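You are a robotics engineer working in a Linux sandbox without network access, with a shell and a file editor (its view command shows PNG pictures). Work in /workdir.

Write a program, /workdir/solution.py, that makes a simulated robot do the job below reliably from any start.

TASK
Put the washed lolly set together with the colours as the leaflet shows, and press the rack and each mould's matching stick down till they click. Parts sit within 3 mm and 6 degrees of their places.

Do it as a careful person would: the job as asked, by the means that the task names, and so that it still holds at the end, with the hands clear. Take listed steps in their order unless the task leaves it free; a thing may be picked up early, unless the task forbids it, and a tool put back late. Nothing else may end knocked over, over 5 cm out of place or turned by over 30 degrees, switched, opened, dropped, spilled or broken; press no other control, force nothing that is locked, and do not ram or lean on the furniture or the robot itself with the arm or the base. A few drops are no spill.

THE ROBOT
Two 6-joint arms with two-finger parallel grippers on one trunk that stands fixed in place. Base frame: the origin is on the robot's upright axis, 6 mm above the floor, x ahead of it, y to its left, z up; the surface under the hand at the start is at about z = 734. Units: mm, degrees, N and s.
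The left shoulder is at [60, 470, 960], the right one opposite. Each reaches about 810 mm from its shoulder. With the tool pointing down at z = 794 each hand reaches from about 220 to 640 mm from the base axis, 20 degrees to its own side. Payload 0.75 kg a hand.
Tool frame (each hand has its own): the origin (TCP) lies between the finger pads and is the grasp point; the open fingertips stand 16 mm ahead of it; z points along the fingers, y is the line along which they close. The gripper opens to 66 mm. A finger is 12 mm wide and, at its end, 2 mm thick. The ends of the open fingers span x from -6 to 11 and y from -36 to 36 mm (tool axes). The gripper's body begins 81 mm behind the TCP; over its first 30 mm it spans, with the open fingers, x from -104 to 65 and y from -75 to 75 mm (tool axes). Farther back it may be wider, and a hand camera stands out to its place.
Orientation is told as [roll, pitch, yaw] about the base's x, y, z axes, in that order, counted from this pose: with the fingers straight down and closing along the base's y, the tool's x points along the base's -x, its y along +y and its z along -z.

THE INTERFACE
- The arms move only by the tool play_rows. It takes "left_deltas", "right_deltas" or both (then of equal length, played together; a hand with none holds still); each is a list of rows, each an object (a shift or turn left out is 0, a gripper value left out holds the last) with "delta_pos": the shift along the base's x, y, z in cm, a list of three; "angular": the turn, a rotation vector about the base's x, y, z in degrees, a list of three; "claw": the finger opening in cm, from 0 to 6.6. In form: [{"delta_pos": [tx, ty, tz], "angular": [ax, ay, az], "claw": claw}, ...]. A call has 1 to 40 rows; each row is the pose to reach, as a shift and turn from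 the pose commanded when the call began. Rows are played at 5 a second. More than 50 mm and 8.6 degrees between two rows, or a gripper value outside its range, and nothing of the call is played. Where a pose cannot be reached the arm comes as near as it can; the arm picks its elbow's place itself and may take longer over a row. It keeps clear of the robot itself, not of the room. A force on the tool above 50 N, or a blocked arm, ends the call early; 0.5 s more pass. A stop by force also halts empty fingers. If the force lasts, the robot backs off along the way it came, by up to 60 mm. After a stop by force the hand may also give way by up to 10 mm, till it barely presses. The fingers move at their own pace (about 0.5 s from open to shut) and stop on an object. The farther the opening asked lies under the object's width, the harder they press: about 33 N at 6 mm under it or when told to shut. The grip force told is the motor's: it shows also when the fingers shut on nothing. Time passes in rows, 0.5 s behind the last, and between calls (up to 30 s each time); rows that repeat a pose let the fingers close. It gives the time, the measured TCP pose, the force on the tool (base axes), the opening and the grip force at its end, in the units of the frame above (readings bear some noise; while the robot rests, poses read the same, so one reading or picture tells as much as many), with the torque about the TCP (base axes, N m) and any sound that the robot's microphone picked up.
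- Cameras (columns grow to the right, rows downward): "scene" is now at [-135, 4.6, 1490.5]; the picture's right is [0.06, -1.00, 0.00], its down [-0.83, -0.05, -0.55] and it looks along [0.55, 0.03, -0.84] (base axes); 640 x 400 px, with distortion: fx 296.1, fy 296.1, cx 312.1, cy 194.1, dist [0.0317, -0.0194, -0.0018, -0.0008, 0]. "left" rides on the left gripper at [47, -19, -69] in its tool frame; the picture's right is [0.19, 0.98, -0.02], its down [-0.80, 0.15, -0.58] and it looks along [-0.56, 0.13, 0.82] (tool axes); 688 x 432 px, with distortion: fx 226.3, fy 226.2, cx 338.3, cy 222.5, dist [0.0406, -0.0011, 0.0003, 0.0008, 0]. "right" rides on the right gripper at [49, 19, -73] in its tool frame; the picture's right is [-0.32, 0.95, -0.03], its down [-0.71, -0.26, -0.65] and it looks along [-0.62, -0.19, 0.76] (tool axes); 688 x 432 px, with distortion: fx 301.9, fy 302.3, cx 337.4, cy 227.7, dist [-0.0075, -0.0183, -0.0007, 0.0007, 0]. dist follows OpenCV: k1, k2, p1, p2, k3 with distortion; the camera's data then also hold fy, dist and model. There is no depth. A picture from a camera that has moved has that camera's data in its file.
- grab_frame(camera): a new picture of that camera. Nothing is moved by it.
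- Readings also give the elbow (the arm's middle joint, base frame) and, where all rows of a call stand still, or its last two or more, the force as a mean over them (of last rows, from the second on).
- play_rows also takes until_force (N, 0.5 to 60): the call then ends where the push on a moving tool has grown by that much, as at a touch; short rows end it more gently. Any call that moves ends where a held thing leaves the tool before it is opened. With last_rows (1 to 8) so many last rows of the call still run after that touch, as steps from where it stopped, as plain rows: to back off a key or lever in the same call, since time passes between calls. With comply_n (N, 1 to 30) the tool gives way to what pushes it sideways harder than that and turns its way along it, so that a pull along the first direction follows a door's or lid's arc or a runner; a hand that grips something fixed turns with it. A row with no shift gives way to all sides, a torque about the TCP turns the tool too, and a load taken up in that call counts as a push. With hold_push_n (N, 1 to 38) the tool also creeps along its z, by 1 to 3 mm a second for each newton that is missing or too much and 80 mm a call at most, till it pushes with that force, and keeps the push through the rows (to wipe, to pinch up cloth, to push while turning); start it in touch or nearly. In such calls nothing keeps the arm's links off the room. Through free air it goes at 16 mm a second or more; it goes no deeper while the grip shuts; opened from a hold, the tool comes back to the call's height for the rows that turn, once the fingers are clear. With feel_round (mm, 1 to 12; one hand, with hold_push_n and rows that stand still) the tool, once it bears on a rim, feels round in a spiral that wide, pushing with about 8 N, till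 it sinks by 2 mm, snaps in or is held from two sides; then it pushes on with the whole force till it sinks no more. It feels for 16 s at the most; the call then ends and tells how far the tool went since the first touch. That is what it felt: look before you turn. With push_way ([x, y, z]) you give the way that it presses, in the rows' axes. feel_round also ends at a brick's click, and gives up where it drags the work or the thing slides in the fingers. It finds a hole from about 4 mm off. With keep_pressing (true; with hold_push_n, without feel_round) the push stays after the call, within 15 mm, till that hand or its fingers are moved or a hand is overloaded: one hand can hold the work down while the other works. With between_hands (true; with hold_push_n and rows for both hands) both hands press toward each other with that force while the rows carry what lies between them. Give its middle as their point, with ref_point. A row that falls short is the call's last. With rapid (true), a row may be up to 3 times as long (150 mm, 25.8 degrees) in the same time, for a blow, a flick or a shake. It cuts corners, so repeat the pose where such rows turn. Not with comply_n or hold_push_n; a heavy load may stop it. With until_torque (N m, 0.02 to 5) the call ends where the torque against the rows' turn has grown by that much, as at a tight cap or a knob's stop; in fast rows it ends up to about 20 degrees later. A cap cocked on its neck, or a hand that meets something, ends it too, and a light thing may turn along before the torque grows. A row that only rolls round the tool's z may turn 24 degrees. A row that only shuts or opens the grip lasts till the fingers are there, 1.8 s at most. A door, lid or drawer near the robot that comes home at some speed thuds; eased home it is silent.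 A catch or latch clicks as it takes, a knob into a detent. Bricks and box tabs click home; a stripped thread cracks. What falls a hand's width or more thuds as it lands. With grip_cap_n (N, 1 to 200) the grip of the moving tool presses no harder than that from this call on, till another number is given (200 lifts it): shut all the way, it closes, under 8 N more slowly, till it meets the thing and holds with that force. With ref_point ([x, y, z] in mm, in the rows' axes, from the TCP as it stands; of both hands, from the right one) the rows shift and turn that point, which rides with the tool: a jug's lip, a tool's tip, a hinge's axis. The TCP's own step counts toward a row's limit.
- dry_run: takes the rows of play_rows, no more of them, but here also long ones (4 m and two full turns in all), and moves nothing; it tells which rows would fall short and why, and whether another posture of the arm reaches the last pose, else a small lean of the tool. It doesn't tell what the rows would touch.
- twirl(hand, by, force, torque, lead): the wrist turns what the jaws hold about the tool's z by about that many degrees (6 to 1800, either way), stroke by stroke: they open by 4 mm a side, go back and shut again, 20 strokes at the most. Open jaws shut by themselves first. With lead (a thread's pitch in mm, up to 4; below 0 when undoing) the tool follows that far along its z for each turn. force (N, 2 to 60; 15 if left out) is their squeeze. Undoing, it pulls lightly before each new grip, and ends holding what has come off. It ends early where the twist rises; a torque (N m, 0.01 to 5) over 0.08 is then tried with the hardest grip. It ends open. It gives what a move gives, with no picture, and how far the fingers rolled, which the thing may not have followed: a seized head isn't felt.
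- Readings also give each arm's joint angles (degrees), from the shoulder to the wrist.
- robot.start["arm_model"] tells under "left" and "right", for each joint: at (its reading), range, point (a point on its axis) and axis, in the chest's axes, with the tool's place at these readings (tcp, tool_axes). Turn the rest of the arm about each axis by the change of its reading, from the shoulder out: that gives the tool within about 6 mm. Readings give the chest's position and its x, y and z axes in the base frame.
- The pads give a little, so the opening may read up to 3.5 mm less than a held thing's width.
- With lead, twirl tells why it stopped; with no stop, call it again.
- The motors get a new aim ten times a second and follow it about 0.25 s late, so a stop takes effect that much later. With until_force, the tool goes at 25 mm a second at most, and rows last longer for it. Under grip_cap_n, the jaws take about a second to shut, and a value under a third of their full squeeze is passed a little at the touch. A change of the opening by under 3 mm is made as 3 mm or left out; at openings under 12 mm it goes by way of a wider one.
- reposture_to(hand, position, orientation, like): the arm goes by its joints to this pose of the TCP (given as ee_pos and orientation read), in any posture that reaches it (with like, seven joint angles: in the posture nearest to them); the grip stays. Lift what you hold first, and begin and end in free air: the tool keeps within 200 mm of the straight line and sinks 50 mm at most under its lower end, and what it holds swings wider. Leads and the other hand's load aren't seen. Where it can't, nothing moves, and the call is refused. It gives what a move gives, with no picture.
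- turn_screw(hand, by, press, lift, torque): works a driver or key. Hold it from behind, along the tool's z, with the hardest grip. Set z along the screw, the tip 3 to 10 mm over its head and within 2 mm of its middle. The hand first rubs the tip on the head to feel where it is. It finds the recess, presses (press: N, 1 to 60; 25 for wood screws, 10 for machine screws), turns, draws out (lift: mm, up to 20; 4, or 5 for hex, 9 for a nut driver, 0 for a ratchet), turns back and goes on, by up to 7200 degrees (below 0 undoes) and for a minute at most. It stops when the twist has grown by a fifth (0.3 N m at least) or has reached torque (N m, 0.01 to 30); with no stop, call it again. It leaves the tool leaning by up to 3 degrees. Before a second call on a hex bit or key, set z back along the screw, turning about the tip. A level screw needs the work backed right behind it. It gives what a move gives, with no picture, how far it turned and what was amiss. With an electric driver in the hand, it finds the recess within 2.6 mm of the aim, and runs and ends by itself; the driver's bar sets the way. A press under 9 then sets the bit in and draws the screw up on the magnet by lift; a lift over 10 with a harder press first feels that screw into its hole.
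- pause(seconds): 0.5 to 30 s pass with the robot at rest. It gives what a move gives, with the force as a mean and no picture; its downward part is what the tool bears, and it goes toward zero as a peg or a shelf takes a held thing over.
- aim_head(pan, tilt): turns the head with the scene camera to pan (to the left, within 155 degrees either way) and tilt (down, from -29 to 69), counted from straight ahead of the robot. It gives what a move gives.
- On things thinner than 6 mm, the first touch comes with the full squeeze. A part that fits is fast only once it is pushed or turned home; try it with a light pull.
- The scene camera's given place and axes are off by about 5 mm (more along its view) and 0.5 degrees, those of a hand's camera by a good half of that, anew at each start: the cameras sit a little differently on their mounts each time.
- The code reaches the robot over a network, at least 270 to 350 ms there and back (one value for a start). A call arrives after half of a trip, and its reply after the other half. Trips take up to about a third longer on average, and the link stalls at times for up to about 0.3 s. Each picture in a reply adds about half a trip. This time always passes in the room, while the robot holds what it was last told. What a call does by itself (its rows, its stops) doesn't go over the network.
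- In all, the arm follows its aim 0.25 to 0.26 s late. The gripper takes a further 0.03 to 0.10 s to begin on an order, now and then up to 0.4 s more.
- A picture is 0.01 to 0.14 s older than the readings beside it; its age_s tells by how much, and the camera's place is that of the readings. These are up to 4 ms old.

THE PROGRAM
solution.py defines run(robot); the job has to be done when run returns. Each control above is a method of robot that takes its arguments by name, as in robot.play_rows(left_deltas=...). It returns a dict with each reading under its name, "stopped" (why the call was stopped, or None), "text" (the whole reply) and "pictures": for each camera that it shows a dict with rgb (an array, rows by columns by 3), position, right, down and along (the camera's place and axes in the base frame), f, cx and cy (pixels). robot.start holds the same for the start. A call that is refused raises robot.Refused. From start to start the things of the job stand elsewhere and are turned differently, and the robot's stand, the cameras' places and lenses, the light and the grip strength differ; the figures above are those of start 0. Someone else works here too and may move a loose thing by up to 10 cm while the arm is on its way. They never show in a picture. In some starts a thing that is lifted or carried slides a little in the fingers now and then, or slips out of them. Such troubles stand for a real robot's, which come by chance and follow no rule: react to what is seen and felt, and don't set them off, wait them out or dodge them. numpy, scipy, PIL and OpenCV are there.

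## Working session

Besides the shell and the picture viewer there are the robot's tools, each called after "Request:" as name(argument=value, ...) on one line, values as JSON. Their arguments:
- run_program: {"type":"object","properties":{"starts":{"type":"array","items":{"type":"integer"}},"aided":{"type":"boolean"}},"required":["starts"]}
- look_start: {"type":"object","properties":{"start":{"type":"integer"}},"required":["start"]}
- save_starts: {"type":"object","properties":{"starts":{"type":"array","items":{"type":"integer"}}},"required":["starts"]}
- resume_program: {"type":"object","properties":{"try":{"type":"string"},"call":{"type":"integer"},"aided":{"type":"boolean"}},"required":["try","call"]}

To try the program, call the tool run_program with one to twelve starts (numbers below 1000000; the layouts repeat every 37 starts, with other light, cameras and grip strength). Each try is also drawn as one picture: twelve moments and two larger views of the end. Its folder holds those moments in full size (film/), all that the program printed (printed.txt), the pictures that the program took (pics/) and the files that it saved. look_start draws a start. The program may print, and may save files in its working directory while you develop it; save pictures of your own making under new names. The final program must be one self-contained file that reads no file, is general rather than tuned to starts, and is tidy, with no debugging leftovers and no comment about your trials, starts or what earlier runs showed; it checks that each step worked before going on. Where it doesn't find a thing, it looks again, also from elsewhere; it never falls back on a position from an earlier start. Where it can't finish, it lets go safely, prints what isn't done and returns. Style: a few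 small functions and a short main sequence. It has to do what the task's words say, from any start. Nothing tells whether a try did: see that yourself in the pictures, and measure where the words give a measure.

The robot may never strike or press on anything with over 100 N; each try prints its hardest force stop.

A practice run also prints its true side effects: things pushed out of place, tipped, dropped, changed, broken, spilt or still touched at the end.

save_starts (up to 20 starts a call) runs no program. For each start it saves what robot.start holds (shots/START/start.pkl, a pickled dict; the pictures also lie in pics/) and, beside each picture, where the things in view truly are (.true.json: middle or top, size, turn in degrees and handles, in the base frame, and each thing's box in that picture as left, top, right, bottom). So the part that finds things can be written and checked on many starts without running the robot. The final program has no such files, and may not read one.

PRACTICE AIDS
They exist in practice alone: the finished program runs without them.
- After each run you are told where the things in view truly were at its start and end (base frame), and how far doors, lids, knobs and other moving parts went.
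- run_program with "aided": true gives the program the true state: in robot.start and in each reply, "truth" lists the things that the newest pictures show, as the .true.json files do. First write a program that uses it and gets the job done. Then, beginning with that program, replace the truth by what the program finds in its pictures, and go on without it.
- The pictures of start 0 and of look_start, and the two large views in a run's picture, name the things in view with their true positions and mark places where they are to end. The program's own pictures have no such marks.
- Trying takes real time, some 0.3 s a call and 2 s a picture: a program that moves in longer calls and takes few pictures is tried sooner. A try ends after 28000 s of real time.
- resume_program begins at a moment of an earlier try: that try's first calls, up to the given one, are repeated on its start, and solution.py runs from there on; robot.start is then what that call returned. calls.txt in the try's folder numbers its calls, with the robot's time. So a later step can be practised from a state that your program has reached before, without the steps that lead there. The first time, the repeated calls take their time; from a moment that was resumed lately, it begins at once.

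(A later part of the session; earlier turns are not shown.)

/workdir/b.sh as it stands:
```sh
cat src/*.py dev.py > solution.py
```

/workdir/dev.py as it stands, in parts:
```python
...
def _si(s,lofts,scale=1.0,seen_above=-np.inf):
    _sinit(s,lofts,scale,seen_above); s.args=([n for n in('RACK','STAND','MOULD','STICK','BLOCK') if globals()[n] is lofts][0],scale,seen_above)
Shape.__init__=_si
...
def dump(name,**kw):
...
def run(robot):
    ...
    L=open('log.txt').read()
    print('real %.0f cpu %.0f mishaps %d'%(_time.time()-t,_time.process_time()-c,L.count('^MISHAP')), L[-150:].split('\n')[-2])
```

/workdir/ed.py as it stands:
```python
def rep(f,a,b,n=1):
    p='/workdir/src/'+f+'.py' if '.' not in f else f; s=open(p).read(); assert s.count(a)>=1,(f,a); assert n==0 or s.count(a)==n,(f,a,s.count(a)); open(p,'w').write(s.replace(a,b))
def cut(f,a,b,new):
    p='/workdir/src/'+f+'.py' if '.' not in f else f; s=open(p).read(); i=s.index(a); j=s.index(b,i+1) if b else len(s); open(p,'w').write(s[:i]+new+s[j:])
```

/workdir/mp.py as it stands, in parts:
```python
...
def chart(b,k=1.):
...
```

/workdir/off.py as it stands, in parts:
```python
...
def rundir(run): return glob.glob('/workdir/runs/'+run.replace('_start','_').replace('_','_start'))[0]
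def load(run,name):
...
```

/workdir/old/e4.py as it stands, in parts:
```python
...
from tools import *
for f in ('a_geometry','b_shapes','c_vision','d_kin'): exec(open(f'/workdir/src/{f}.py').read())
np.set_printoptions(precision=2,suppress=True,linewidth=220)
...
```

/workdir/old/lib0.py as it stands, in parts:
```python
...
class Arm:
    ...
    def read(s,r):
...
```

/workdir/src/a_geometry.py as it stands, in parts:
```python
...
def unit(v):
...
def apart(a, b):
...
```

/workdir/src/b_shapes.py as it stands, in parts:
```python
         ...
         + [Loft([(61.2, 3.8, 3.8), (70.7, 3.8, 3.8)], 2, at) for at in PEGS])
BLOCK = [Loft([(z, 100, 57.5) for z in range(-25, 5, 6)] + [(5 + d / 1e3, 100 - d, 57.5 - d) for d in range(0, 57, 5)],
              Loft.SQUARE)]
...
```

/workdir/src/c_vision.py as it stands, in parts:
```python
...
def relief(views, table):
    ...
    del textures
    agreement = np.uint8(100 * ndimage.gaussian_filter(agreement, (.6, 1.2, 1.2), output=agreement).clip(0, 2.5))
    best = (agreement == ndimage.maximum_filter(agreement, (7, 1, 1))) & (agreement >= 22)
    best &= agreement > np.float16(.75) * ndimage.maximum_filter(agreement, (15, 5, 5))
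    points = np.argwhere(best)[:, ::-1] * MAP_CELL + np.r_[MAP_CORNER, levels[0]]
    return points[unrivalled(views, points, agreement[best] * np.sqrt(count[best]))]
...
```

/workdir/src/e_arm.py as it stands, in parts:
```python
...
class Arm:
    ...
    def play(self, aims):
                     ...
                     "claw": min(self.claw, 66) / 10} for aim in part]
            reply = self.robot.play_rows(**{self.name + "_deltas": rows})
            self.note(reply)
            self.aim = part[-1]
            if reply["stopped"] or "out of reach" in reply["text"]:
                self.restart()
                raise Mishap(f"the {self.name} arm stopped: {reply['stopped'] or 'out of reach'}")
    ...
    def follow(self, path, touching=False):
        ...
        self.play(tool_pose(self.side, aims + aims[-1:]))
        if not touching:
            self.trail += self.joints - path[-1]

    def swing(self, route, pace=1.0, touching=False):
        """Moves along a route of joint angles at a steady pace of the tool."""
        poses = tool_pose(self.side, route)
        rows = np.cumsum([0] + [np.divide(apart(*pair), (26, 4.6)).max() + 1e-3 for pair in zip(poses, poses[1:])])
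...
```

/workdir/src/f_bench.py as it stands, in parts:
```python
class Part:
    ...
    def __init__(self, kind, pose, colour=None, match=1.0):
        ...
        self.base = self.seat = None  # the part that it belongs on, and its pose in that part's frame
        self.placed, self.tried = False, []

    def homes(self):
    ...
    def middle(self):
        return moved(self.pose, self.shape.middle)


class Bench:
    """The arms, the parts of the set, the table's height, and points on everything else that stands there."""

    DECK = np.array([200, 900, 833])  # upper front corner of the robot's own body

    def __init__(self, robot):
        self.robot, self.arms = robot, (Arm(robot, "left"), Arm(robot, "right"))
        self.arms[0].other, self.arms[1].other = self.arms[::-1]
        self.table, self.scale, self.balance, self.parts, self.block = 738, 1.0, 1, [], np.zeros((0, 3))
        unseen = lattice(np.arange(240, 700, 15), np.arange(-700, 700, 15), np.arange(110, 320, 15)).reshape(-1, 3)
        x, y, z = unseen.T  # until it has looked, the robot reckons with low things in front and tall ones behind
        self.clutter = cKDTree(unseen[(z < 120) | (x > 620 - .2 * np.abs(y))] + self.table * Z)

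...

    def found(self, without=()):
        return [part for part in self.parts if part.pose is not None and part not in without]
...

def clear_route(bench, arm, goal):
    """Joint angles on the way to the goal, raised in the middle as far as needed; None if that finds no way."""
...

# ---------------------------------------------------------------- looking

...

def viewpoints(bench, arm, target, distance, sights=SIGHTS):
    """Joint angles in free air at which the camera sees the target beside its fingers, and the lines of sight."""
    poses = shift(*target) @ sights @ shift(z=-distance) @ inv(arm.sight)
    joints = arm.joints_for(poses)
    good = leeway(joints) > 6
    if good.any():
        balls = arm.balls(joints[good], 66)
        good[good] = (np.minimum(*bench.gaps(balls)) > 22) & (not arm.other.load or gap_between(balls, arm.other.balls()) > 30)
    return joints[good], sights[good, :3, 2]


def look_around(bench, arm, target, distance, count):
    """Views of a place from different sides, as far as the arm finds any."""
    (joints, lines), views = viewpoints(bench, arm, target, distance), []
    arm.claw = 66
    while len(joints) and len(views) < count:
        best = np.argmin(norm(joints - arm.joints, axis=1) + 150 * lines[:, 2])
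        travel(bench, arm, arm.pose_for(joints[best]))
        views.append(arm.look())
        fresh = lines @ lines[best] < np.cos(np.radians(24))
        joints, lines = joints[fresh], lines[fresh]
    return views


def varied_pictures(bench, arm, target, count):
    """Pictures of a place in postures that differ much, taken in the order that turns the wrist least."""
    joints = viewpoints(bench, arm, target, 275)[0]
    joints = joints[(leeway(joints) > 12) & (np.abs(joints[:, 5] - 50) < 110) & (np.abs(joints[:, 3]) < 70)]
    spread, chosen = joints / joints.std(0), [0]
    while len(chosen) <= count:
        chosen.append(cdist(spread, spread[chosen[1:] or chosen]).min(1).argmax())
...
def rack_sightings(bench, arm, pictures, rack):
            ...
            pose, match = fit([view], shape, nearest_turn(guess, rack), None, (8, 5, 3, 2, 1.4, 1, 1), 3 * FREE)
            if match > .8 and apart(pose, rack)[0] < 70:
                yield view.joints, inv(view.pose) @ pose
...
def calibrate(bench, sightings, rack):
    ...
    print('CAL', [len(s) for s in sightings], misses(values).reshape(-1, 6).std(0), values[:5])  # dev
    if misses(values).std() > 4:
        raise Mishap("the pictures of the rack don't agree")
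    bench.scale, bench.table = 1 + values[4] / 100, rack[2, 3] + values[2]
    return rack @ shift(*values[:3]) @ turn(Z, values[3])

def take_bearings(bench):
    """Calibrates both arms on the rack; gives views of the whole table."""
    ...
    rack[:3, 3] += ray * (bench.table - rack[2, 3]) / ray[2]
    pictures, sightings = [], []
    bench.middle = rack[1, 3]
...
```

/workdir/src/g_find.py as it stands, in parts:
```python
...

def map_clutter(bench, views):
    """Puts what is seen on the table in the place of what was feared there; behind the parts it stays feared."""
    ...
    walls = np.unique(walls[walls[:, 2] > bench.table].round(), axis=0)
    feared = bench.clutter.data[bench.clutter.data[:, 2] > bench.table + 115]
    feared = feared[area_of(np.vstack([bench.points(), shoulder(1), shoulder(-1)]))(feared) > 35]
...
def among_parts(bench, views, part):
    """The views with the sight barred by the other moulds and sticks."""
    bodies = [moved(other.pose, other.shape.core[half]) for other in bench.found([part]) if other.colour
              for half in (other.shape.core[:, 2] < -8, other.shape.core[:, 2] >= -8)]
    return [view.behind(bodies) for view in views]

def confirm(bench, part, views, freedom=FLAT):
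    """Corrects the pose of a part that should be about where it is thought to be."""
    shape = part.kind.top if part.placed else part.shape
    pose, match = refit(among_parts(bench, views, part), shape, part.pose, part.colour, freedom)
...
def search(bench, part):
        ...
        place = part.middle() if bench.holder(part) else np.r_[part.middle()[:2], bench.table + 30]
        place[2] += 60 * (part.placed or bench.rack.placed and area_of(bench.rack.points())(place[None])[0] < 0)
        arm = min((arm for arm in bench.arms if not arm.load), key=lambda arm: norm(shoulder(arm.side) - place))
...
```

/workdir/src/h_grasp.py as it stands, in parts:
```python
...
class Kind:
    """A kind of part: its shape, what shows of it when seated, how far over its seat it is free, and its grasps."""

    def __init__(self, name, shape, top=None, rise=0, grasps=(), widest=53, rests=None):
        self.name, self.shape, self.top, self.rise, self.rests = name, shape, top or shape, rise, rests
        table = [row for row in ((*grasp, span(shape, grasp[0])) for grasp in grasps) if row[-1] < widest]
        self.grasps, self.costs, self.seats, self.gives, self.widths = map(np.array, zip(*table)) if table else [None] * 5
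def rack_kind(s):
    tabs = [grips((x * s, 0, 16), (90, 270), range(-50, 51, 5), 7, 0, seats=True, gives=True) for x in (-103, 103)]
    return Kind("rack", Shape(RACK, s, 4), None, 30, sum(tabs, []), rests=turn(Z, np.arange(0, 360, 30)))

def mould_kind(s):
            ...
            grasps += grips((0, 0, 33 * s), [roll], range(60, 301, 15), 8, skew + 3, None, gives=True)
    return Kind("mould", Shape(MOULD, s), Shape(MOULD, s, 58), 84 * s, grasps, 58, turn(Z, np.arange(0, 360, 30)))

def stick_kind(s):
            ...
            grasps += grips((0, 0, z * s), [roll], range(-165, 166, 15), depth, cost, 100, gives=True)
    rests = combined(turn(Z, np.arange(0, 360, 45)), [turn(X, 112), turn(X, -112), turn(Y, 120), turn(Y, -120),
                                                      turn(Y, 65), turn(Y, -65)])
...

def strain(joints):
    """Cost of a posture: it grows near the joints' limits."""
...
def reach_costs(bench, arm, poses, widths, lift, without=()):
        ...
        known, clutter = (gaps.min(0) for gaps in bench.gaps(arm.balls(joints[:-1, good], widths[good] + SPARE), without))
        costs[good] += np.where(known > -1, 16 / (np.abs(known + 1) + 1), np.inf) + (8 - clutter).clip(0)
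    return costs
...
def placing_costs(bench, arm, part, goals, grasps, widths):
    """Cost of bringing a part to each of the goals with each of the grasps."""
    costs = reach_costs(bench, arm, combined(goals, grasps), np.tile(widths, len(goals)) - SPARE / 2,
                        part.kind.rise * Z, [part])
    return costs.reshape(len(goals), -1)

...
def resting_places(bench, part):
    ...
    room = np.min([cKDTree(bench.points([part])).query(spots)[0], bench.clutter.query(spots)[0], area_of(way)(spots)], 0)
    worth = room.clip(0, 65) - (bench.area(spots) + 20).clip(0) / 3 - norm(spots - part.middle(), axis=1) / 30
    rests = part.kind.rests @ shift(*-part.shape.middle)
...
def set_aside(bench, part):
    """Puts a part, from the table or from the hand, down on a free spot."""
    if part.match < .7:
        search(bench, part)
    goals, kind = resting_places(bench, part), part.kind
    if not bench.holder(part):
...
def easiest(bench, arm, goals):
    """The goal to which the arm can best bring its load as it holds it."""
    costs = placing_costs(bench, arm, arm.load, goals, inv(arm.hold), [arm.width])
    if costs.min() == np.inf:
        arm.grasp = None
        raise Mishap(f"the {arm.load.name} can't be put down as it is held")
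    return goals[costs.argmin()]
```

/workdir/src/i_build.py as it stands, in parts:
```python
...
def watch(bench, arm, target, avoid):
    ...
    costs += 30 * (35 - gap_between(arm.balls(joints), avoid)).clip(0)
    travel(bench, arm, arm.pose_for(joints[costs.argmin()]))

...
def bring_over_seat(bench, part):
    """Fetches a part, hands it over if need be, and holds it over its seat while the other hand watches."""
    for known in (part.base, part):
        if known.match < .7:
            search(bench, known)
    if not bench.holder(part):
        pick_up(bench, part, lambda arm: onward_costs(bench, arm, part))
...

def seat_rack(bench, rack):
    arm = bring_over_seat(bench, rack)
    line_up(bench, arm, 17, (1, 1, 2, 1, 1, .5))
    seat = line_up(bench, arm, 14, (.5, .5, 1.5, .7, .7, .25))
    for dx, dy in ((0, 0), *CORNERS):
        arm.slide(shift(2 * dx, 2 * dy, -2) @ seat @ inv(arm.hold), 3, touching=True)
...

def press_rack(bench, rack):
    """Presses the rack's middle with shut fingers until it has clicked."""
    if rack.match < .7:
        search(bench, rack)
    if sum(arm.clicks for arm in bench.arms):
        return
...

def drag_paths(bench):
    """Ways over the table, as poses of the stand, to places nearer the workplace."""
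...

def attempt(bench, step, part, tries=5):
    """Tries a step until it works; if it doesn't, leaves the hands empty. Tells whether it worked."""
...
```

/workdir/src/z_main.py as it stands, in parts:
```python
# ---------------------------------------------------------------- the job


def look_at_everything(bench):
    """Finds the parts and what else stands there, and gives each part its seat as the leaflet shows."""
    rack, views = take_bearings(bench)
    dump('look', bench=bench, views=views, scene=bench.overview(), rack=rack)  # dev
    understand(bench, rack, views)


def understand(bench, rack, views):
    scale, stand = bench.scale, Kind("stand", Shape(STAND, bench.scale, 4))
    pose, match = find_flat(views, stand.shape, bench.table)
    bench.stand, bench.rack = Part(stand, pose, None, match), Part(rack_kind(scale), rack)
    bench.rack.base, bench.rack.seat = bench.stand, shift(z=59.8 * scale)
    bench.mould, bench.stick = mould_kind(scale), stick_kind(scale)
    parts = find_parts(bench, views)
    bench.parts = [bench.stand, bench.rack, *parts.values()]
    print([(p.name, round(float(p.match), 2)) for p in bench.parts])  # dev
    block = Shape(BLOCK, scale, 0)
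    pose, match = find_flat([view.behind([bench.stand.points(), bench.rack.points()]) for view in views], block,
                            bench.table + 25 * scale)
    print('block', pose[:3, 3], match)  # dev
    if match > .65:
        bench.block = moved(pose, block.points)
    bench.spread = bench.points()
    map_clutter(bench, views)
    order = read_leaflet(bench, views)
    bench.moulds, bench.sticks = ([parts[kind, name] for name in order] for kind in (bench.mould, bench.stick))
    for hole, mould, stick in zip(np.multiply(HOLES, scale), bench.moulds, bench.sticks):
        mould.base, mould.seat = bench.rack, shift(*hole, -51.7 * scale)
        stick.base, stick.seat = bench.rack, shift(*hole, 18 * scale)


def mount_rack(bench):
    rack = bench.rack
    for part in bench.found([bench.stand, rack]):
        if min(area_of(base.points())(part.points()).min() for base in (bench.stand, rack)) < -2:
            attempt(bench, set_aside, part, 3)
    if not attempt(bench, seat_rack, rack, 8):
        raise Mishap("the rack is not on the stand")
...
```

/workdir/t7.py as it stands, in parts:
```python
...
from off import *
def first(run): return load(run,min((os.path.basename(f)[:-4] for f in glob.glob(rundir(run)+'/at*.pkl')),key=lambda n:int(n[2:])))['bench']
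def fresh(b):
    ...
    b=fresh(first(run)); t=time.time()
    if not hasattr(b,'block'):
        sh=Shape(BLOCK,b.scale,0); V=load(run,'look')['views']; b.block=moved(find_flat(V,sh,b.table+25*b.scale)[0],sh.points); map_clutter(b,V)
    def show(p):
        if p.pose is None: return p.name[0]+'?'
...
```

```bash
cd /workdir && python - <<'E'
from ed import *
cut('c_vision','    agreement = np.uint8(100 *','    points = np.argwhere(best)','''    ndimage.gaussian_filter(agreement, (.6, 1.2, 1.2), output=agreement)
    best = (agreement == ndimage.maximum_filter(agreement, (7, 1, 1))) & (agreement > .22)
    best &= agreement > ndimage.maximum_filter(agreement, (15, 5, 5)) * .75
''')
cut('b_shapes','BLOCK = [','MOULD = ','')
s=open('src/b_shapes.py').read().rstrip()+'''
BLOCK_SIZES = (200, 115, 30), (200, 30, 115), (115, 30, 200)  # of the sticks' block, on each of its faces


def box(length, width, height):
    """A box with rings all over its sides and its top, which lies at z = 5."""
    sides = [(z, length / 2, width / 2) for z in range(5 - height, 5, 6)]
    return [Loft(sides + [(5 + d / 1e3, length / 2 - d, width / 2 - d) for d in range(0, width // 2, 5)], Loft.SQUARE)]


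'''
open('src/b_shapes.py','w').write(s)
rep('dev.py',"s.args=([n for n in('RACK','STAND','MOULD','STICK','BLOCK') if globals()[n] is lofts][0]","s.args=(([n for n in('RACK','STAND','MOULD','STICK') if globals()[n] is lofts]+[0])[0]")
E
cat > t13.py <<'E'
from off import *
for run in sys.argv[1:]:
    d=load(run,'look'); b=d['bench']; V=d['views']
    st=Shape(STAND,b.scale,4); P=find_flat(V,st,b.table)[0]
    V=[v.behind([moved(P,st.points),moved(d['rack'],Shape(RACK,b.scale).points)]) for v in V]
    o=[]
    for size in BLOCK_SIZES:
        for sa in (0,-999):
            sh=Shape(box(*size),b.scale,sa); p,m=find_flat(V,sh,b.table+(size[2]-5)*b.scale); o.append(f'{m:.2f}'+(str(p[:2,3].round()) if m>.55 else ''))
    print(run,*o,flush=True)
E
export OMP_NUM_THREADS=1; python t13.py 023_0 024_1 024_2 024_3 024_4 024_13 024_19 > a.txt & python t13.py 024_21 024_22 024_27 024_30 024_34 024_36 > b.txt; wait; cat a.txt b.txt
```

```text
023_0 0.90[ 457. -131.] 0.89[ 457. -131.] 0.53 0.51 0.64[777. 548.] 0.43
024_1 0.91[ 461. -189.] 0.92[ 461. -189.] 0.34 0.41 0.36 0.45
024_2 0.96[483. -49.] 0.94[483. -49.] 0.33 0.28 0.46 0.47
024_3 0.99[ 490. -238.] 0.96[ 490. -238.] 0.46 0.44 0.59[ 484. -175.] 0.45
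024_4 0.99[ 444. -270.] 0.92[ 444. -270.] 0.46 0.45 0.54 0.52
024_13 0.44 0.45 0.99[ 422. -193.] 0.99[ 422. -193.] 0.34 0.28
024_19 0.99[ 427. -202.] 0.97[ 427. -202.] 0.36 0.36 0.36 0.34
024_21 0.97[ 486. -130.] 0.95[ 486. -130.] 0.38 0.40 0.56[ 549. -185.] 0.52
024_22 0.99[ 466. -313.] 0.93[ 466. -313.] 0.40 0.45 0.46 0.41
024_27 0.93[ 435. -381.] 0.92[ 435. -381.] 0.44 0.42 0.61[ 747. -314.] 0.45
024_30 0.98[ 411. -198.] 0.97[ 411. -198.] 0.51 0.47 0.55[778. 345.] 0.47
024_34 0.95[ 421. -325.] 0.94[ 421. -324.] 0.34 0.43 0.63[ 742. -250.] 0.55
024_36 0.99[ 435. -219.] 0.95[ 435. -219.] 0.46 0.46 0.46 0.51
```

```bash
cd /workdir && diff -rq src old/src_v2; tail -12 src/b_shapes.py; grep -n "BLOCK" src/*.py *.py | grep -v solution
```

```text
Files src/b_shapes.py and old/src_v2/b_shapes.py differ
Files src/c_vision.py and old/src_v2/c_vision.py differ
Files src/d_kin.py and old/src_v2/d_kin.py differ
         Loft([(-6.8, 16.4, 10.4), (-3.8, 18.3, 11.9), (0, 18.3, 11.9)], 3.6),
         Loft([(0, 23.8, 17.5), (4, 23.8, 17.5)], 3.6),
         Loft([(4, 9, 5.9), (22, 11.7, 5.9), (30, 11.9, 6), (35.8, 9, 4.5)], 3.7)]
BLOCK_SIZES = (200, 115, 30), (200, 30, 115), (115, 30, 200)  # of the sticks' block, on each of its faces


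def box(length, width, height):
    """A box with rings all over its sides and its top, which lies at z = 5."""
    sides = [(z, length / 2, width / 2) for z in range(5 - height, 5, 6)]
    return [Loft(sides + [(5 + d / 1e3, length / 2 - d, width / 2 - d) for d in range(0, width // 2, 5)], Loft.SQUARE)]


src/b_shapes.py:112:BLOCK_SIZES = (200, 115, 30), (200, 30, 115), (115, 30, 200)  # of the sticks' block, on each of its faces
src/z_main.py:20:    block = Shape(BLOCK, scale, 0)
t10.py:2:run='023_0'; V=load(run,'look')['views']; b=load(run,'at82')['bench']; sh=Shape(BLOCK,b.scale,0); L=b.table+25*b.scale
t13.py:7:    for size in BLOCK_SIZES:
t7.py:12:        sh=Shape(BLOCK,b.scale,0); V=load(run,'look')['views']; b.block=moved(find_flat(V,sh,b.table+25*b.scale)[0],sh.points); map_clutter(b,V)
t9.py:3:    d=load(run,'look'); b=d['bench']; V=d['views']; b=load(run,os.path.basename(sorted(glob.glob(rundir(run)+'/at*.pkl'),key=os.path.getmtime)[0])[:-4])['bench']; sh=Shape(BLOCK,b.scale,0); L=b.table+25*b.scale
```

```bash
cd /workdir && python - <<'E'
from ed import *
# arm
rep('e_arm','''            reply = self.robot.play_rows(**{self.name + "_deltas": rows})
''','''            try:
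                reply = self.robot.play_rows(**{self.name + "_deltas": rows})
            except self.robot.Refused as refusal:
                raise Mishap(f"the {self.name} arm refuses: {refusal}")
''')
rep('e_arm','''        if not touching:
            self.trail += self.joints - path[-1]
''','''        if not touching:
            if apart(self.pose, self.pose_for(path[-1]))[0] > 9: print('  LAG', self.name, self.pose[:3, 3] - self.pose_for(path[-1])[:3, 3], len(path), self.force, REC.n)  # dev
            if apart(self.pose, self.pose_for(path[-1]))[0] > 20:
                raise Mishap(f"the {self.name} arm is held up")
            self.trail += self.joints - path[-1]
''')
# part, bench
rep('f_bench','''        self.placed, self.tried = False, []
''','''        self.placed, self.to_press, self.tried = False, bool(kind.crown), []
''')
rep('f_bench','''        return moved(self.pose, self.shape.middle)

''','''        return moved(self.pose, self.shape.middle)

    def miss(self):
        """How far the part's rim lies from where it belongs, as a shift and a turn."""
        rim = shift(z=self.shape.points[self.kind.top.wanted, 2].min())
        return untwist(inv(nearest_turn(self.homes()[0], self.pose) @ rim) @ self.pose @ rim)

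    def visible_shape(self):
        return self.kind.top if self.base and norm(self.miss()[:3]) < 14 else self.shape

''')
rep('f_bench','''    def found(self, without=()):''','''    def screen(self):
        """Points on the sticks' block, as far as it stands so high that it hides things."""
        return self.block[self.block[:, 2] > self.table + 36]

    def found(self, without=()):''')
cut('f_bench','def clear_route','# ---------------------------------------------------------------- looking','''# what is added to the joint angles half way: first the arm is raised more and more, then it swerves in all ways
DETOURS = np.vstack([np.outer((0, 5, 10, 18, 28, 40), (0, -1, 0, 0, 0, 0)),
                     np.random.default_rng(0).normal((0, -.5, 0, 0, 0, 0), (1, 1, 1, 2, 2, 2), (90, 6)) * np.c_[6:24:.2]])


def clear_route(bench, arm, pose):
    """Joint angles on a way to this tool pose that keeps clear of everything; None if there is none."""
    share = np.linspace(0, 1, 31)
    direct = arm.joints + np.outer(np.r_[0, eased(30)], arm.joints_for(pose) - arm.joints)
    for detour in DETOURS if np.isfinite(direct).all() else ():
        route = direct + np.outer(np.sin(np.pi * share), detour)
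        route = route.clip(np.minimum(direct, JOINT_LOW), np.maximum(direct, JOINT_HIGH))
        gaps = route_gaps(bench, arm, route)
        if (gaps > np.minimum(gaps[0] - 2 + 20 * share, gaps[-1] - 2 + 20 * share[::-1]).clip(max=15)).all():
            return route


def travel(bench, arm, *poses):
    """Takes the tool through free air to the first of these poses that it can; an empty other hand makes way."""
    for pose in poses:
        route = clear_route(bench, arm, pose)
        if not arm.other.load and (route is None or gap_between(arm.balls(route[-1]), arm.other.balls()) < 15):
            way = clear_route(bench, arm.other, arm.other.rest)
            if way is not None:
                arm.other.swing(way)
                route = clear_route(bench, arm, pose)
        if route is not None:
            return arm.swing(route)
    raise Mishap(f"the {arm.name} arm finds no free way")


''')
cut('f_bench','def viewpoints','def varied_pictures','''def viewpoints(bench, arm, target, distance, sights=SIGHTS):
    """Joint angles in free air at which the camera sees the target beside its fingers, and the lines of sight."""
    joints, lines = arm.joints_for(shift(*target) @ sights @ shift(z=-distance) @ inv(arm.sight)), sights[:, :3, 2]
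    screened = cKDTree(bench.screen()).query(target - lines[:, None] * np.c_[24:200:6])[0].min(1) < 12
    good = (leeway(joints) > 6) & ~screened
    if good.any():
        balls = arm.balls(joints[good], 66)
        from_other = gap_between(balls, arm.other.balls()) if arm.other.load else np.inf
        good[good] = (np.minimum(*bench.gaps(balls)) > 22) & (from_other > 30)
    return joints[good], lines[good]


def look_around(bench, arm, target, distance, count):
    """Views of a place from different sides, as far as the arm finds any."""
    (joints, lines), views = viewpoints(bench, arm, target, distance), []
    arm.claw = 66
    while len(joints) and len(views) < count:
        costs = norm(joints - arm.joints, axis=1) + 150 * lines[:, 2]
        travel(bench, arm, *arm.pose_for(joints[np.argsort(costs)[:4]]))
        views.append(arm.look())
        fresh = lines @ unit(target - views[-1].pose[:3, 3]) < np.cos(np.radians(24))
        joints, lines = joints[fresh], lines[fresh]
    return views


''')
rep('f_bench','target, 275)[0]','target, 295)[0]')
rep('f_bench','while len(chosen) <= count:','while len(chosen) <= min(count, len(joints)):')
rep('f_bench','np.arange(110, 320, 15)','np.arange(125, 320, 15)')
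rep('f_bench','(z < 120)','(z < 130)')
rep('g_find','bench.table + 115]','bench.table + 130]')
rep('f_bench','if match > .8 and apart','if match > .78 and apart')
rep('f_bench','''    if misses(values).std() > 4:
''','''    if misses(values).std() > 4:
        misses(0 * values)
''')
cut('f_bench','def take_bearings','    pictures, sightings = [], []','''def spot_rack(bench):
    """The rack's rough pose and the head camera's view of it; the head turns until it shows."""
    for pan in (20, -20, 0, 0):
        view = bench.overview()
        rack, match = find_flat([view], Shape(RACK, seen_above=4), bench.table, FLAT + (20, 20, 60, 0, 0, 0))
        if match > .75:
            ray = (rack - view.pose)[:3, 3]
            return shift(*ray * (bench.table - rack[2, 3]) / ray[2]) @ rack, view
        bench.robot.aim_head(pan=pan, tilt=55)
    raise Mishap("the rack is not in sight")


def take_bearings(bench):
    """Calibrates both arms on the rack; gives the rack's pose and views of the whole table."""
    withdraw(bench)
    rack, view = spot_rack(bench)
''')
rep('f_bench','''# ---------------------------------------------------------------- looking''','''def withdraw(bench):
    for arm in bench.arms:
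        travel(bench, arm, arm.rest)


# ---------------------------------------------------------------- looking''')
# find
rep('g_find','''def map_clutter(''','''def find_block(bench, views):
    """Points on the block for the sticks, whichever face it lies on; none if there is no such block."""
    views, found = [view.behind([bench.stand.points(), bench.rack.points()]) for view in views], [(np.zeros((0, 3)), .65)]
    for size in BLOCK_SIZES:
        shape = Shape(box(*size), bench.scale)
        pose, match = find_flat(views, shape, bench.table + (size[2] - 5) * bench.scale)
        found.append((moved(pose, shape.points), match))
    print('block', [round(match, 2) for _, match in found[1:]])  # dev
    return best_match(found)[0]


def pieces(points):
    """The points in groups that lie close together."""
    cells = np.unique(points // 50, axis=0, return_inverse=True)[1].ravel()
    return [points[cells == cell] for cell in set(cells)]


def map_clutter(''')
rep('g_find','''    return [view.behind(bodies) for view in views]''','''    return [view.behind(bodies + pieces(bench.screen())) for view in views]''')
rep('g_find','barred by the other moulds and sticks.','barred by the other moulds and sticks, and by the block.')
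rep('g_find','shape = part.kind.top if part.placed else part.shape','shape = part.visible_shape()')
rep('g_find','part.kind.top if part.placed else part.shape','part.visible_shape()')
rep('g_find','''        place[2] += 60 * (part.placed or bench.rack.placed and''','''        place[2] += 50 * (not bench.holder(part) and bench.rack.placed and''')
s=open('src/g_find.py').read().rstrip()+'''


def locate(bench, *parts):
    """Looks for those of the parts about whose place there is doubt."""
    for part in parts:
        if part.match < .7:
            search(bench, part)


'''
open('src/g_find.py','w').write(s)
# grasp
rep('h_grasp','''what shows of it when seated, how far over its seat it is free, and its grasps."""

    def __init__(self, name, shape, top=None, rise=0, grasps=(), widest=53, rests=None):
        self.name, self.shape, self.top, self.rise, self.rests = name, shape, top or shape, rise, rests
''','''its grasps, and the attitudes in which it can be put down."""

    def __init__(self, name, shape, grasps=(), widest=53, top=None, rise=0, crown=0, rests=np.eye(4)):
        self.name, self.shape, self.rests = name, shape, combined(turn(Z, np.arange(0, 360, 45)), rests)
        self.top = top or shape  # what shows of it when it is seated
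        self.rise, self.crown = rise, crown  # how far over its seat it is free; at which height it is pressed home
''')
rep('h_grasp','Kind("rack", Shape(RACK, s, 4), None, 30, sum(tabs, []), rests=turn(Z, np.arange(0, 360, 30)))','Kind("rack", Shape(RACK, s, 4), sum(tabs, []), rise=30, crown=5 * s)')
rep('h_grasp','Kind("mould", Shape(MOULD, s), Shape(MOULD, s, 58), 84 * s, grasps, 58, turn(Z, np.arange(0, 360, 30)))','Kind("mould", Shape(MOULD, s), grasps, 58, Shape(MOULD, s, 58), 84 * s, rests=turn(X, [0, 85, -85]))')
cut('h_grasp','    rests = combined(turn(Z, np.arange(0, 360, 45)), [turn(X, 112)','def strain','''    rests = [*turn(X, [112, -112]), *turn(Y, [120, -120, 65, -65, 30, -30])]
    return Kind("stick", Shape(STICK, s), grasps, 26 * s, Shape(STICK, s, 2), 68 * s, 35.8 * s, rests)


''')
rep('h_grasp','np.inf) + (8 - clutter).clip(0)','np.inf)\n        costs[good] += 1.5 * (8 - clutter).clip(0)')
cut('h_grasp','    costs = reach_costs(bench, arm, combined(goals, grasps)','    return costs.reshape(len(goals)','''    poses = combined(goals, grasps)
    costs = reach_costs(bench, arm, poses, np.tile(widths, len(goals)) - SPARE / 2, part.kind.rise * Z, [part])
    costs += 2 * np.nan_to_num(32 - arm.joints_for(poses)[:, 2]).clip(0)  # a stretched arm can't correct its aim
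''')
rep('h_grasp','''    if part.match < .7:
        search(bench, part)
''','''    locate(bench, part)
''')
rep('h_grasp','worth = room.clip(0, 65) - (bench.area(spots) + 20).clip(0) / 3 - norm(spots - part.middle(), axis=1) / 30','''worth = room.clip(0, 20 + norm(part.points() - part.middle(), axis=1).max())
    worth -= (bench.area(spots) + 20).clip(0) / 3 + norm(spots - part.middle(), axis=1) / 30''')
rep('h_grasp','inv(arm.hold), [arm.width])\n','inv(arm.hold), [arm.width])[:, 0]\n')
rep('h_grasp','return goals[costs.argmin()]','return goals[np.argmin(costs + moved(goals, arm.load.shape.middle[None])[:, 0, 2] / 5)]')
# build
rep('i_build','travel(bench, arm, arm.pose_for(joints[costs.argmin()]))','travel(bench, arm, *arm.pose_for(joints[np.argsort(costs)[:4]]))')
rep('i_build','''    for known in (part.base, part):
        if known.match < .7:
            search(bench, known)
''','''    locate(bench, part.base, part)
''')
rep('i_build','''def seat_rack(bench, rack):
''','''def seat_rack(bench, rack):
    """Sets the rack onto the stand's pegs."""
    if rack.placed:
        return
''')
cut('i_build','def press_rack','def drag_paths','''def press_home(bench, part):
    """Presses a part's middle down with shut fingers until it clicks."""
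    locate(bench, part)
    poses = combined(shift(z=part.kind.crown), SIGHTS, shift(-PAD, 0, -FINGERTIP - 1))
    cost, arm, index = cheapest(bench, lambda arm: 20 * poses[:, 2, 2] + reach_costs(
        bench, arm, shift(z=2) @ part.pose @ poses, np.full(len(poses), -SPARE), 0 * Z))
    if cost == np.inf or norm(part.miss()[:3]) > 10:
        raise Mishap(f"the {part.name} can't be pressed as it lies")
    touch, clicks = poses[index], arm.clicks
    arm.claw = 40
    travel(bench, arm, part.pose @ touch @ APPROACH[-1])
    confirm(bench, part, [arm.look()])
    arm.claw, part.match = 0, 0
    arm.slide(shift(z=8) @ part.pose @ touch)
    arm.slide(part.pose @ touch, 4, touching=True)
    part.to_press = not (arm.clicks > clicks or arm.press(PRESSES))
    print('  press_home', part.name, not part.to_press)  # dev
    back_off(arm)
    if part.to_press:
        raise Mishap(f"the {part.name} hasn't clicked")


def lower_mould(bench, arm, mould):
    seat = line_up(bench, arm, 66 * bench.scale, (1.5, 1.5, 3, 2, 2, 2))
    arm.slide(shift(z=18) @ seat @ inv(arm.hold), 8)
    arm.settle(shift(z=18) @ seat, (1.5, 1.5, 3, 2, 2, 2), arm.hold)
    arm.slide(shift(z=-3) @ seat @ inv(arm.hold), 5, touching=True)
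    print('  down', untwist(inv(seat) @ mould.pose), arm.force)  # dev
    if apart(mould.pose, seat)[0] > 8:
        raise Mishap(f"the {mould.name} doesn't go into its hole")
    let_go(arm)


def push_stick(bench, arm, stick):
    seat, clicks = line_up(bench, arm, 62 * bench.scale, (2, 2, 3, 1.5, 1.5, 2)), arm.clicks
    arm.slide(shift(z=12) @ seat @ inv(arm.hold), 8)
    arm.settle(shift(z=11) @ seat, (.8, .8, 2, 1.5, 1.5, 1.5), arm.hold)
    arm.slide(shift(z=1) @ seat @ inv(arm.hold), 3, touching=True)
    print('  down', untwist(inv(seat) @ stick.pose), arm.force)  # dev
    stick.to_press = stick.to_press and not (arm.clicks > clicks or arm.press(PRESSES))
    print('  pressed', not stick.to_press, untwist(inv(seat) @ stick.pose), arm.force)  # dev
    let_go(arm)
    if stick.to_press:
        stick.match = 0
        press_home(bench, stick)


def in_place(bench, part):
    """Whether a mould or stick sits where it belongs, and has clicked if it has to."""
    locate(bench, part.base, part)
    miss = part.miss()
    near = norm(miss[:2]) < 3 and abs(miss[2]) < 3 and norm(miss[3:]) < 6
    if norm(miss[:3]) < 20: print('SEATED', part.name, miss, REC.n, REC.t)  # dev
    part.placed = near and not part.to_press and not bench.holder(part)
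    return part.placed


def put_in(bench, part):
    """Puts a mould or stick in its place, and measures that it sits there."""
    if in_place(bench, part):
        return
    arm = bring_over_seat(bench, part)
    (lower_mould if part.kind is bench.mould else push_stick)(bench, arm, part)
    part.match, views = 0, [arm.look(), arm.other.look()]
    confirm(bench, part.base, views)
    confirm(bench, part, views, FREE / (1, 1, 1, 12, 12, 4))
    if not in_place(bench, part):
        part.match = 0
        raise Mishap(f"the {part.name} doesn't sit right")


''')
rep('i_build','''    if rack.match < .7:
        search(bench, rack)
''','''    locate(bench, rack)
''')
rep('i_build','attempt(bench, set_aside, part, 3)','attempt(bench, set_aside, part)')
cut('i_build','def attempt(',None,'''def attempt(bench, step, *parts, tries=4):
    """Tries a step until it works; if it doesn't, leaves the hands empty. Tells whether it worked."""
    print('STEP', step.__name__, *[part.name for part in parts], REC.n, REC.t); dump(f'at{REC.n}', bench=bench)  # dev
    for count in range(tries + 3):
        try:
            if count:
                recover(bench)
            if count < tries:
                step(bench, *parts)
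            for part in [arm.load for arm in bench.arms if arm.load]:
                set_aside(bench, part)
            return count < tries
        except Mishap as mishap:
            print(mishap)
            print('  ^MISHAP', REC.n, REC.t); dump(f'mis{REC.n}', bench=bench)  # dev
    raise Mishap("the hands can't be brought clear")


''')
open('src/z_main.py','w').write('''# ---------------------------------------------------------------- the job


def look_at_everything(bench):
    """Finds the parts and what else stands there, and gives each part its seat as the leaflet shows."""
    rack, views = take_bearings(bench)
    dump('look', bench=bench, views=views, scene=bench.overview(), rack=rack)  # dev
    understand(bench, rack, views)


def understand(bench, rack, views):
    scale, stand = bench.scale, Kind("stand", Shape(STAND, bench.scale, 4))
    pose, match = find_flat(views, stand.shape, bench.table)
    bench.stand, bench.rack = Part(stand, pose, None, match), Part(rack_kind(scale), rack)
    bench.rack.base, bench.rack.seat = bench.stand, shift(z=59.8 * scale)
    bench.mould, bench.stick, bench.block = mould_kind(scale), stick_kind(scale), find_block(bench, views)
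    for view in views:
        view.free = view.behind(pieces(bench.screen())).free
    parts = find_parts(bench, views)
    bench.parts = [bench.stand, bench.rack, *parts.values()]
    print([(p.name, round(float(p.match), 2)) for p in bench.parts])  # dev
    bench.spread = bench.points()
    order = read_leaflet(bench, views)
    map_clutter(bench, views)
    bench.moulds, bench.sticks = ([parts[kind, name] for name in order] for kind in (bench.mould, bench.stick))
    for hole, mould, stick in zip(np.multiply(HOLES, scale), bench.moulds, bench.sticks):
        mould.base, mould.seat = bench.rack, shift(*hole, -51.7 * scale)
        stick.base, stick.seat = bench.rack, shift(*hole, 18 * scale)


def mount_rack(bench):
    """Clears the stand and the rack, puts them together where both arms reach them, and clicks the rack home."""
    rack = bench.rack
    for part in bench.found([bench.stand, rack]):
        if min(area_of(base.points())(part.points()).min() for base in (bench.stand, rack)) < -2:
            attempt(bench, set_aside, part)
    if not attempt(bench, seat_rack, rack, tries=8):
        raise Mishap("the rack is not on the stand")
    attempt(bench, draw_near, rack)
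    rack.to_press = not any(arm.clicks for arm in bench.arms)
    if rack.to_press and not attempt(bench, press_home, rack):
        raise Mishap("the rack is not clicked home")


def fill(bench, parts):
    """Seats the parts row by row, the handiest first; those that fail get another turn when the rest are in."""
    def awkwardness(part):
        return np.inf if part.pose is None else min(picking_costs(bench, arm, part).min() for arm in bench.arms)

    for row in (parts[:3], parts[3:], parts, parts):
        waiting = [part for part in row if not part.placed]
        if waiting:
            attempt(bench, draw_near, bench.rack, tries=2)
        while waiting:
            waiting.sort(key=awkwardness)
            attempt(bench, put_in, waiting.pop(0))


def run(robot):
    bench = Bench(robot)
    try:
        try:
            if not attempt(bench, look_at_everything, tries=3):
                raise Mishap("the set or its leaflet can't be made out")
            mount_rack(bench)
            fill(bench, bench.moulds)
            fill(bench, [stick for stick, mould in zip(bench.sticks, bench.moulds) if mould.placed])
        finally:
            attempt(bench, withdraw)
    except Mishap as mishap:
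        print("Stopped:", mishap)
    missing = ", ".join(part.name for part in bench.parts[1:] if part.to_press or not part.placed)
    print(f"Not in place: {missing or 'all parts'}" if missing or not bench.parts else "The lolly set is put together.")
''')
rep('t7.py','''    if not hasattr(b,'block'):
        sh=Shape(BLOCK,b.scale,0); V=load(run,'look')['views']; b.block=moved(find_flat(V,sh,b.table+25*b.scale)[0],sh.points); map_clutter(b,V)
''','')
rep('t7.py',"return load(run,min((os.path.basename(f)[:-4] for f in glob.glob(rundir(run)+'/at*.pkl')),","return load(run,min((os.path.basename(f)[:-4] for f in glob.glob(rundir(run)+'/at[1-9]*.pkl')),")
rep('dev.py',"print('real %.0f cpu %.0f mishaps %d'%(","print('MB',__import__('resource').getrusage(0).ru_maxrss//1024,'real %.0f cpu %.0f mishaps %d'%(")
E
cat > t14.py <<'E'
from off import *
import off
d=load('024_13','look'); b=d['bench']; understand(b,d['rack'],d['views'])
for p in b.sticks:
    c,a,i=cheapest(b,lambda a:picking_costs(b,a,p)); print(p.name,p.middle(),c,a.name,[len(viewpoints(b,x,np.r_[p.middle()[:2],b.table+30],190)[0]) for x in b.arms])
from mp import chart
save('a',chart(b))
E
cat > t15.py <<'E'
from t7 import *
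import off
for run,n in (('024_21',None),('024_27',None),('024_13',None)):
    L=open(rundir(run)+'/log.txt').read().split('\n')
    for l,m in zip(L,L[1:]):
        if 'no free way' in l and 'MISHAP' in m:
            b=load(run,'mis'+m.split()[1])['bench']; a=b.arms['right' in l]
            if a.other.load:
                p=a.other.load; j,li=viewpoints(b,a,p.homes()[0,:3,3]*(1,1,0)+(b.table+110)*Z,250)
                c=norm(li - unit(np.array([.4, -a.side, -.7])), axis=1) * 200 + norm(j - a.joints, axis=1)
                t=time.time(); print(run,m,[clear_route(b,a,a.pose_for(q)) is not None for q in j[np.argsort(c)[:6]]],time.time()-t)
E
export OMP_NUM_THREADS=1; python t14.py & python t15.py; wait
```

```text
024_21   ^MISHAP 421 923.2 [True, True, True, True, True, True] 0.8747515678405762
024_27   ^MISHAP 536 1165.2 [True, True, True, True, True, True] 0.6247167587280273
024_13   ^MISHAP 480 1075.1 [True, True, True, True, True, True] 1.3859033584594727
024_13   ^MISHAP 483 1080.2 [True, True, True, True, True, True] 1.8788244724273682
024_13   ^MISHAP 486 1084.7 [True, True, True, True, True, True] 1.8538265228271484
024_13   ^MISHAP 520 1174.2 [True, True, True, True, True, True] 0.5533745288848877
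024_13   ^MISHAP 523 1178.7 [True, True, True, True, True, True] 0.2427845001220703
024_13   ^MISHAP 526 1183.0 [True, True, True, True, True, True] 0.20778799057006836
024_13   ^MISHAP 529 1187.4 [True, True, True, True, True, True] 0.24462103843688965
block [np.float64(0.45), np.float64(0.99), np.float64(0.28)]
other [('mould', 276, 0.55), ('mould', 22, 0.46)]
[('stand', 0.86), ('rack', 1.0), ('red mould', 0.82), ('orange mould', 0.95), ('yellow mould', 0.84), ('green mould', 0.83), ('blue mould', 0.63), ('purple mould', 0.81), ('red stick', 0.91), ('orange stick', 0.73), ('yellow stick', 0.93), ('green stick', 0.92), ('blue stick', 0.81), ('purple stick', 0.62)]
leaflet Counter({('purple', 'orange', 'blue', 'yellow', 'green', 'red'): 8})
purple stick [ 555.9  -290.31  756.66] 12.583701042060365 right [0, 26]
orange stick [ 584.62 -219.46  756.26] 8.325783984081955 right [0, 16]
blue stick [573.53 -86.74 756.22] 7.612211406704146 right [24, 47]
yellow stick [ 251.38 -223.53  756.66] 6.489140361251247 right [5, 54]
green stick [349.7  -79.37 756.46] 3.254541123814614 right [110, 146]
red stick [ 561.42 -167.9   756.67] 9.98118410954227 right [0, 25]
```

View /workdir/v/a.png

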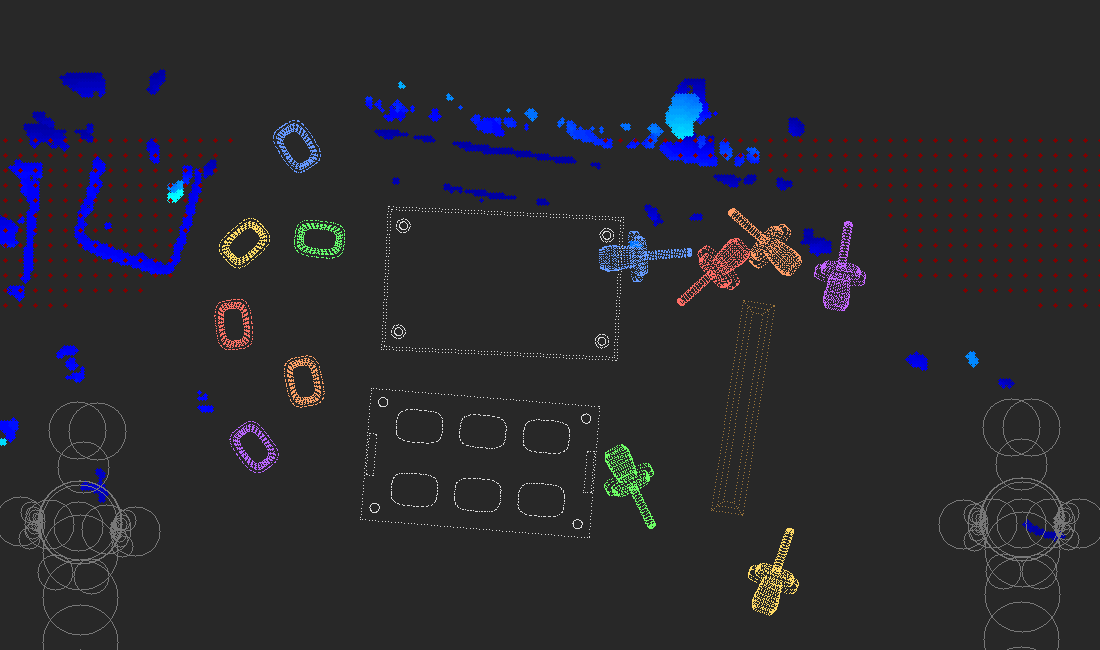

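```bash
cd /workdir && sh b.sh && python -m pyflakes solution.py 2>/dev/null | head; python -c "import solution"; (nohup sh -c 'for i in $(seq 400); do free -m | awk "/Mem/{print \$7}"; sleep 3; done > mem.txt' >/dev/null 2>&1 &) ; echo ok
```

```text
ok
```

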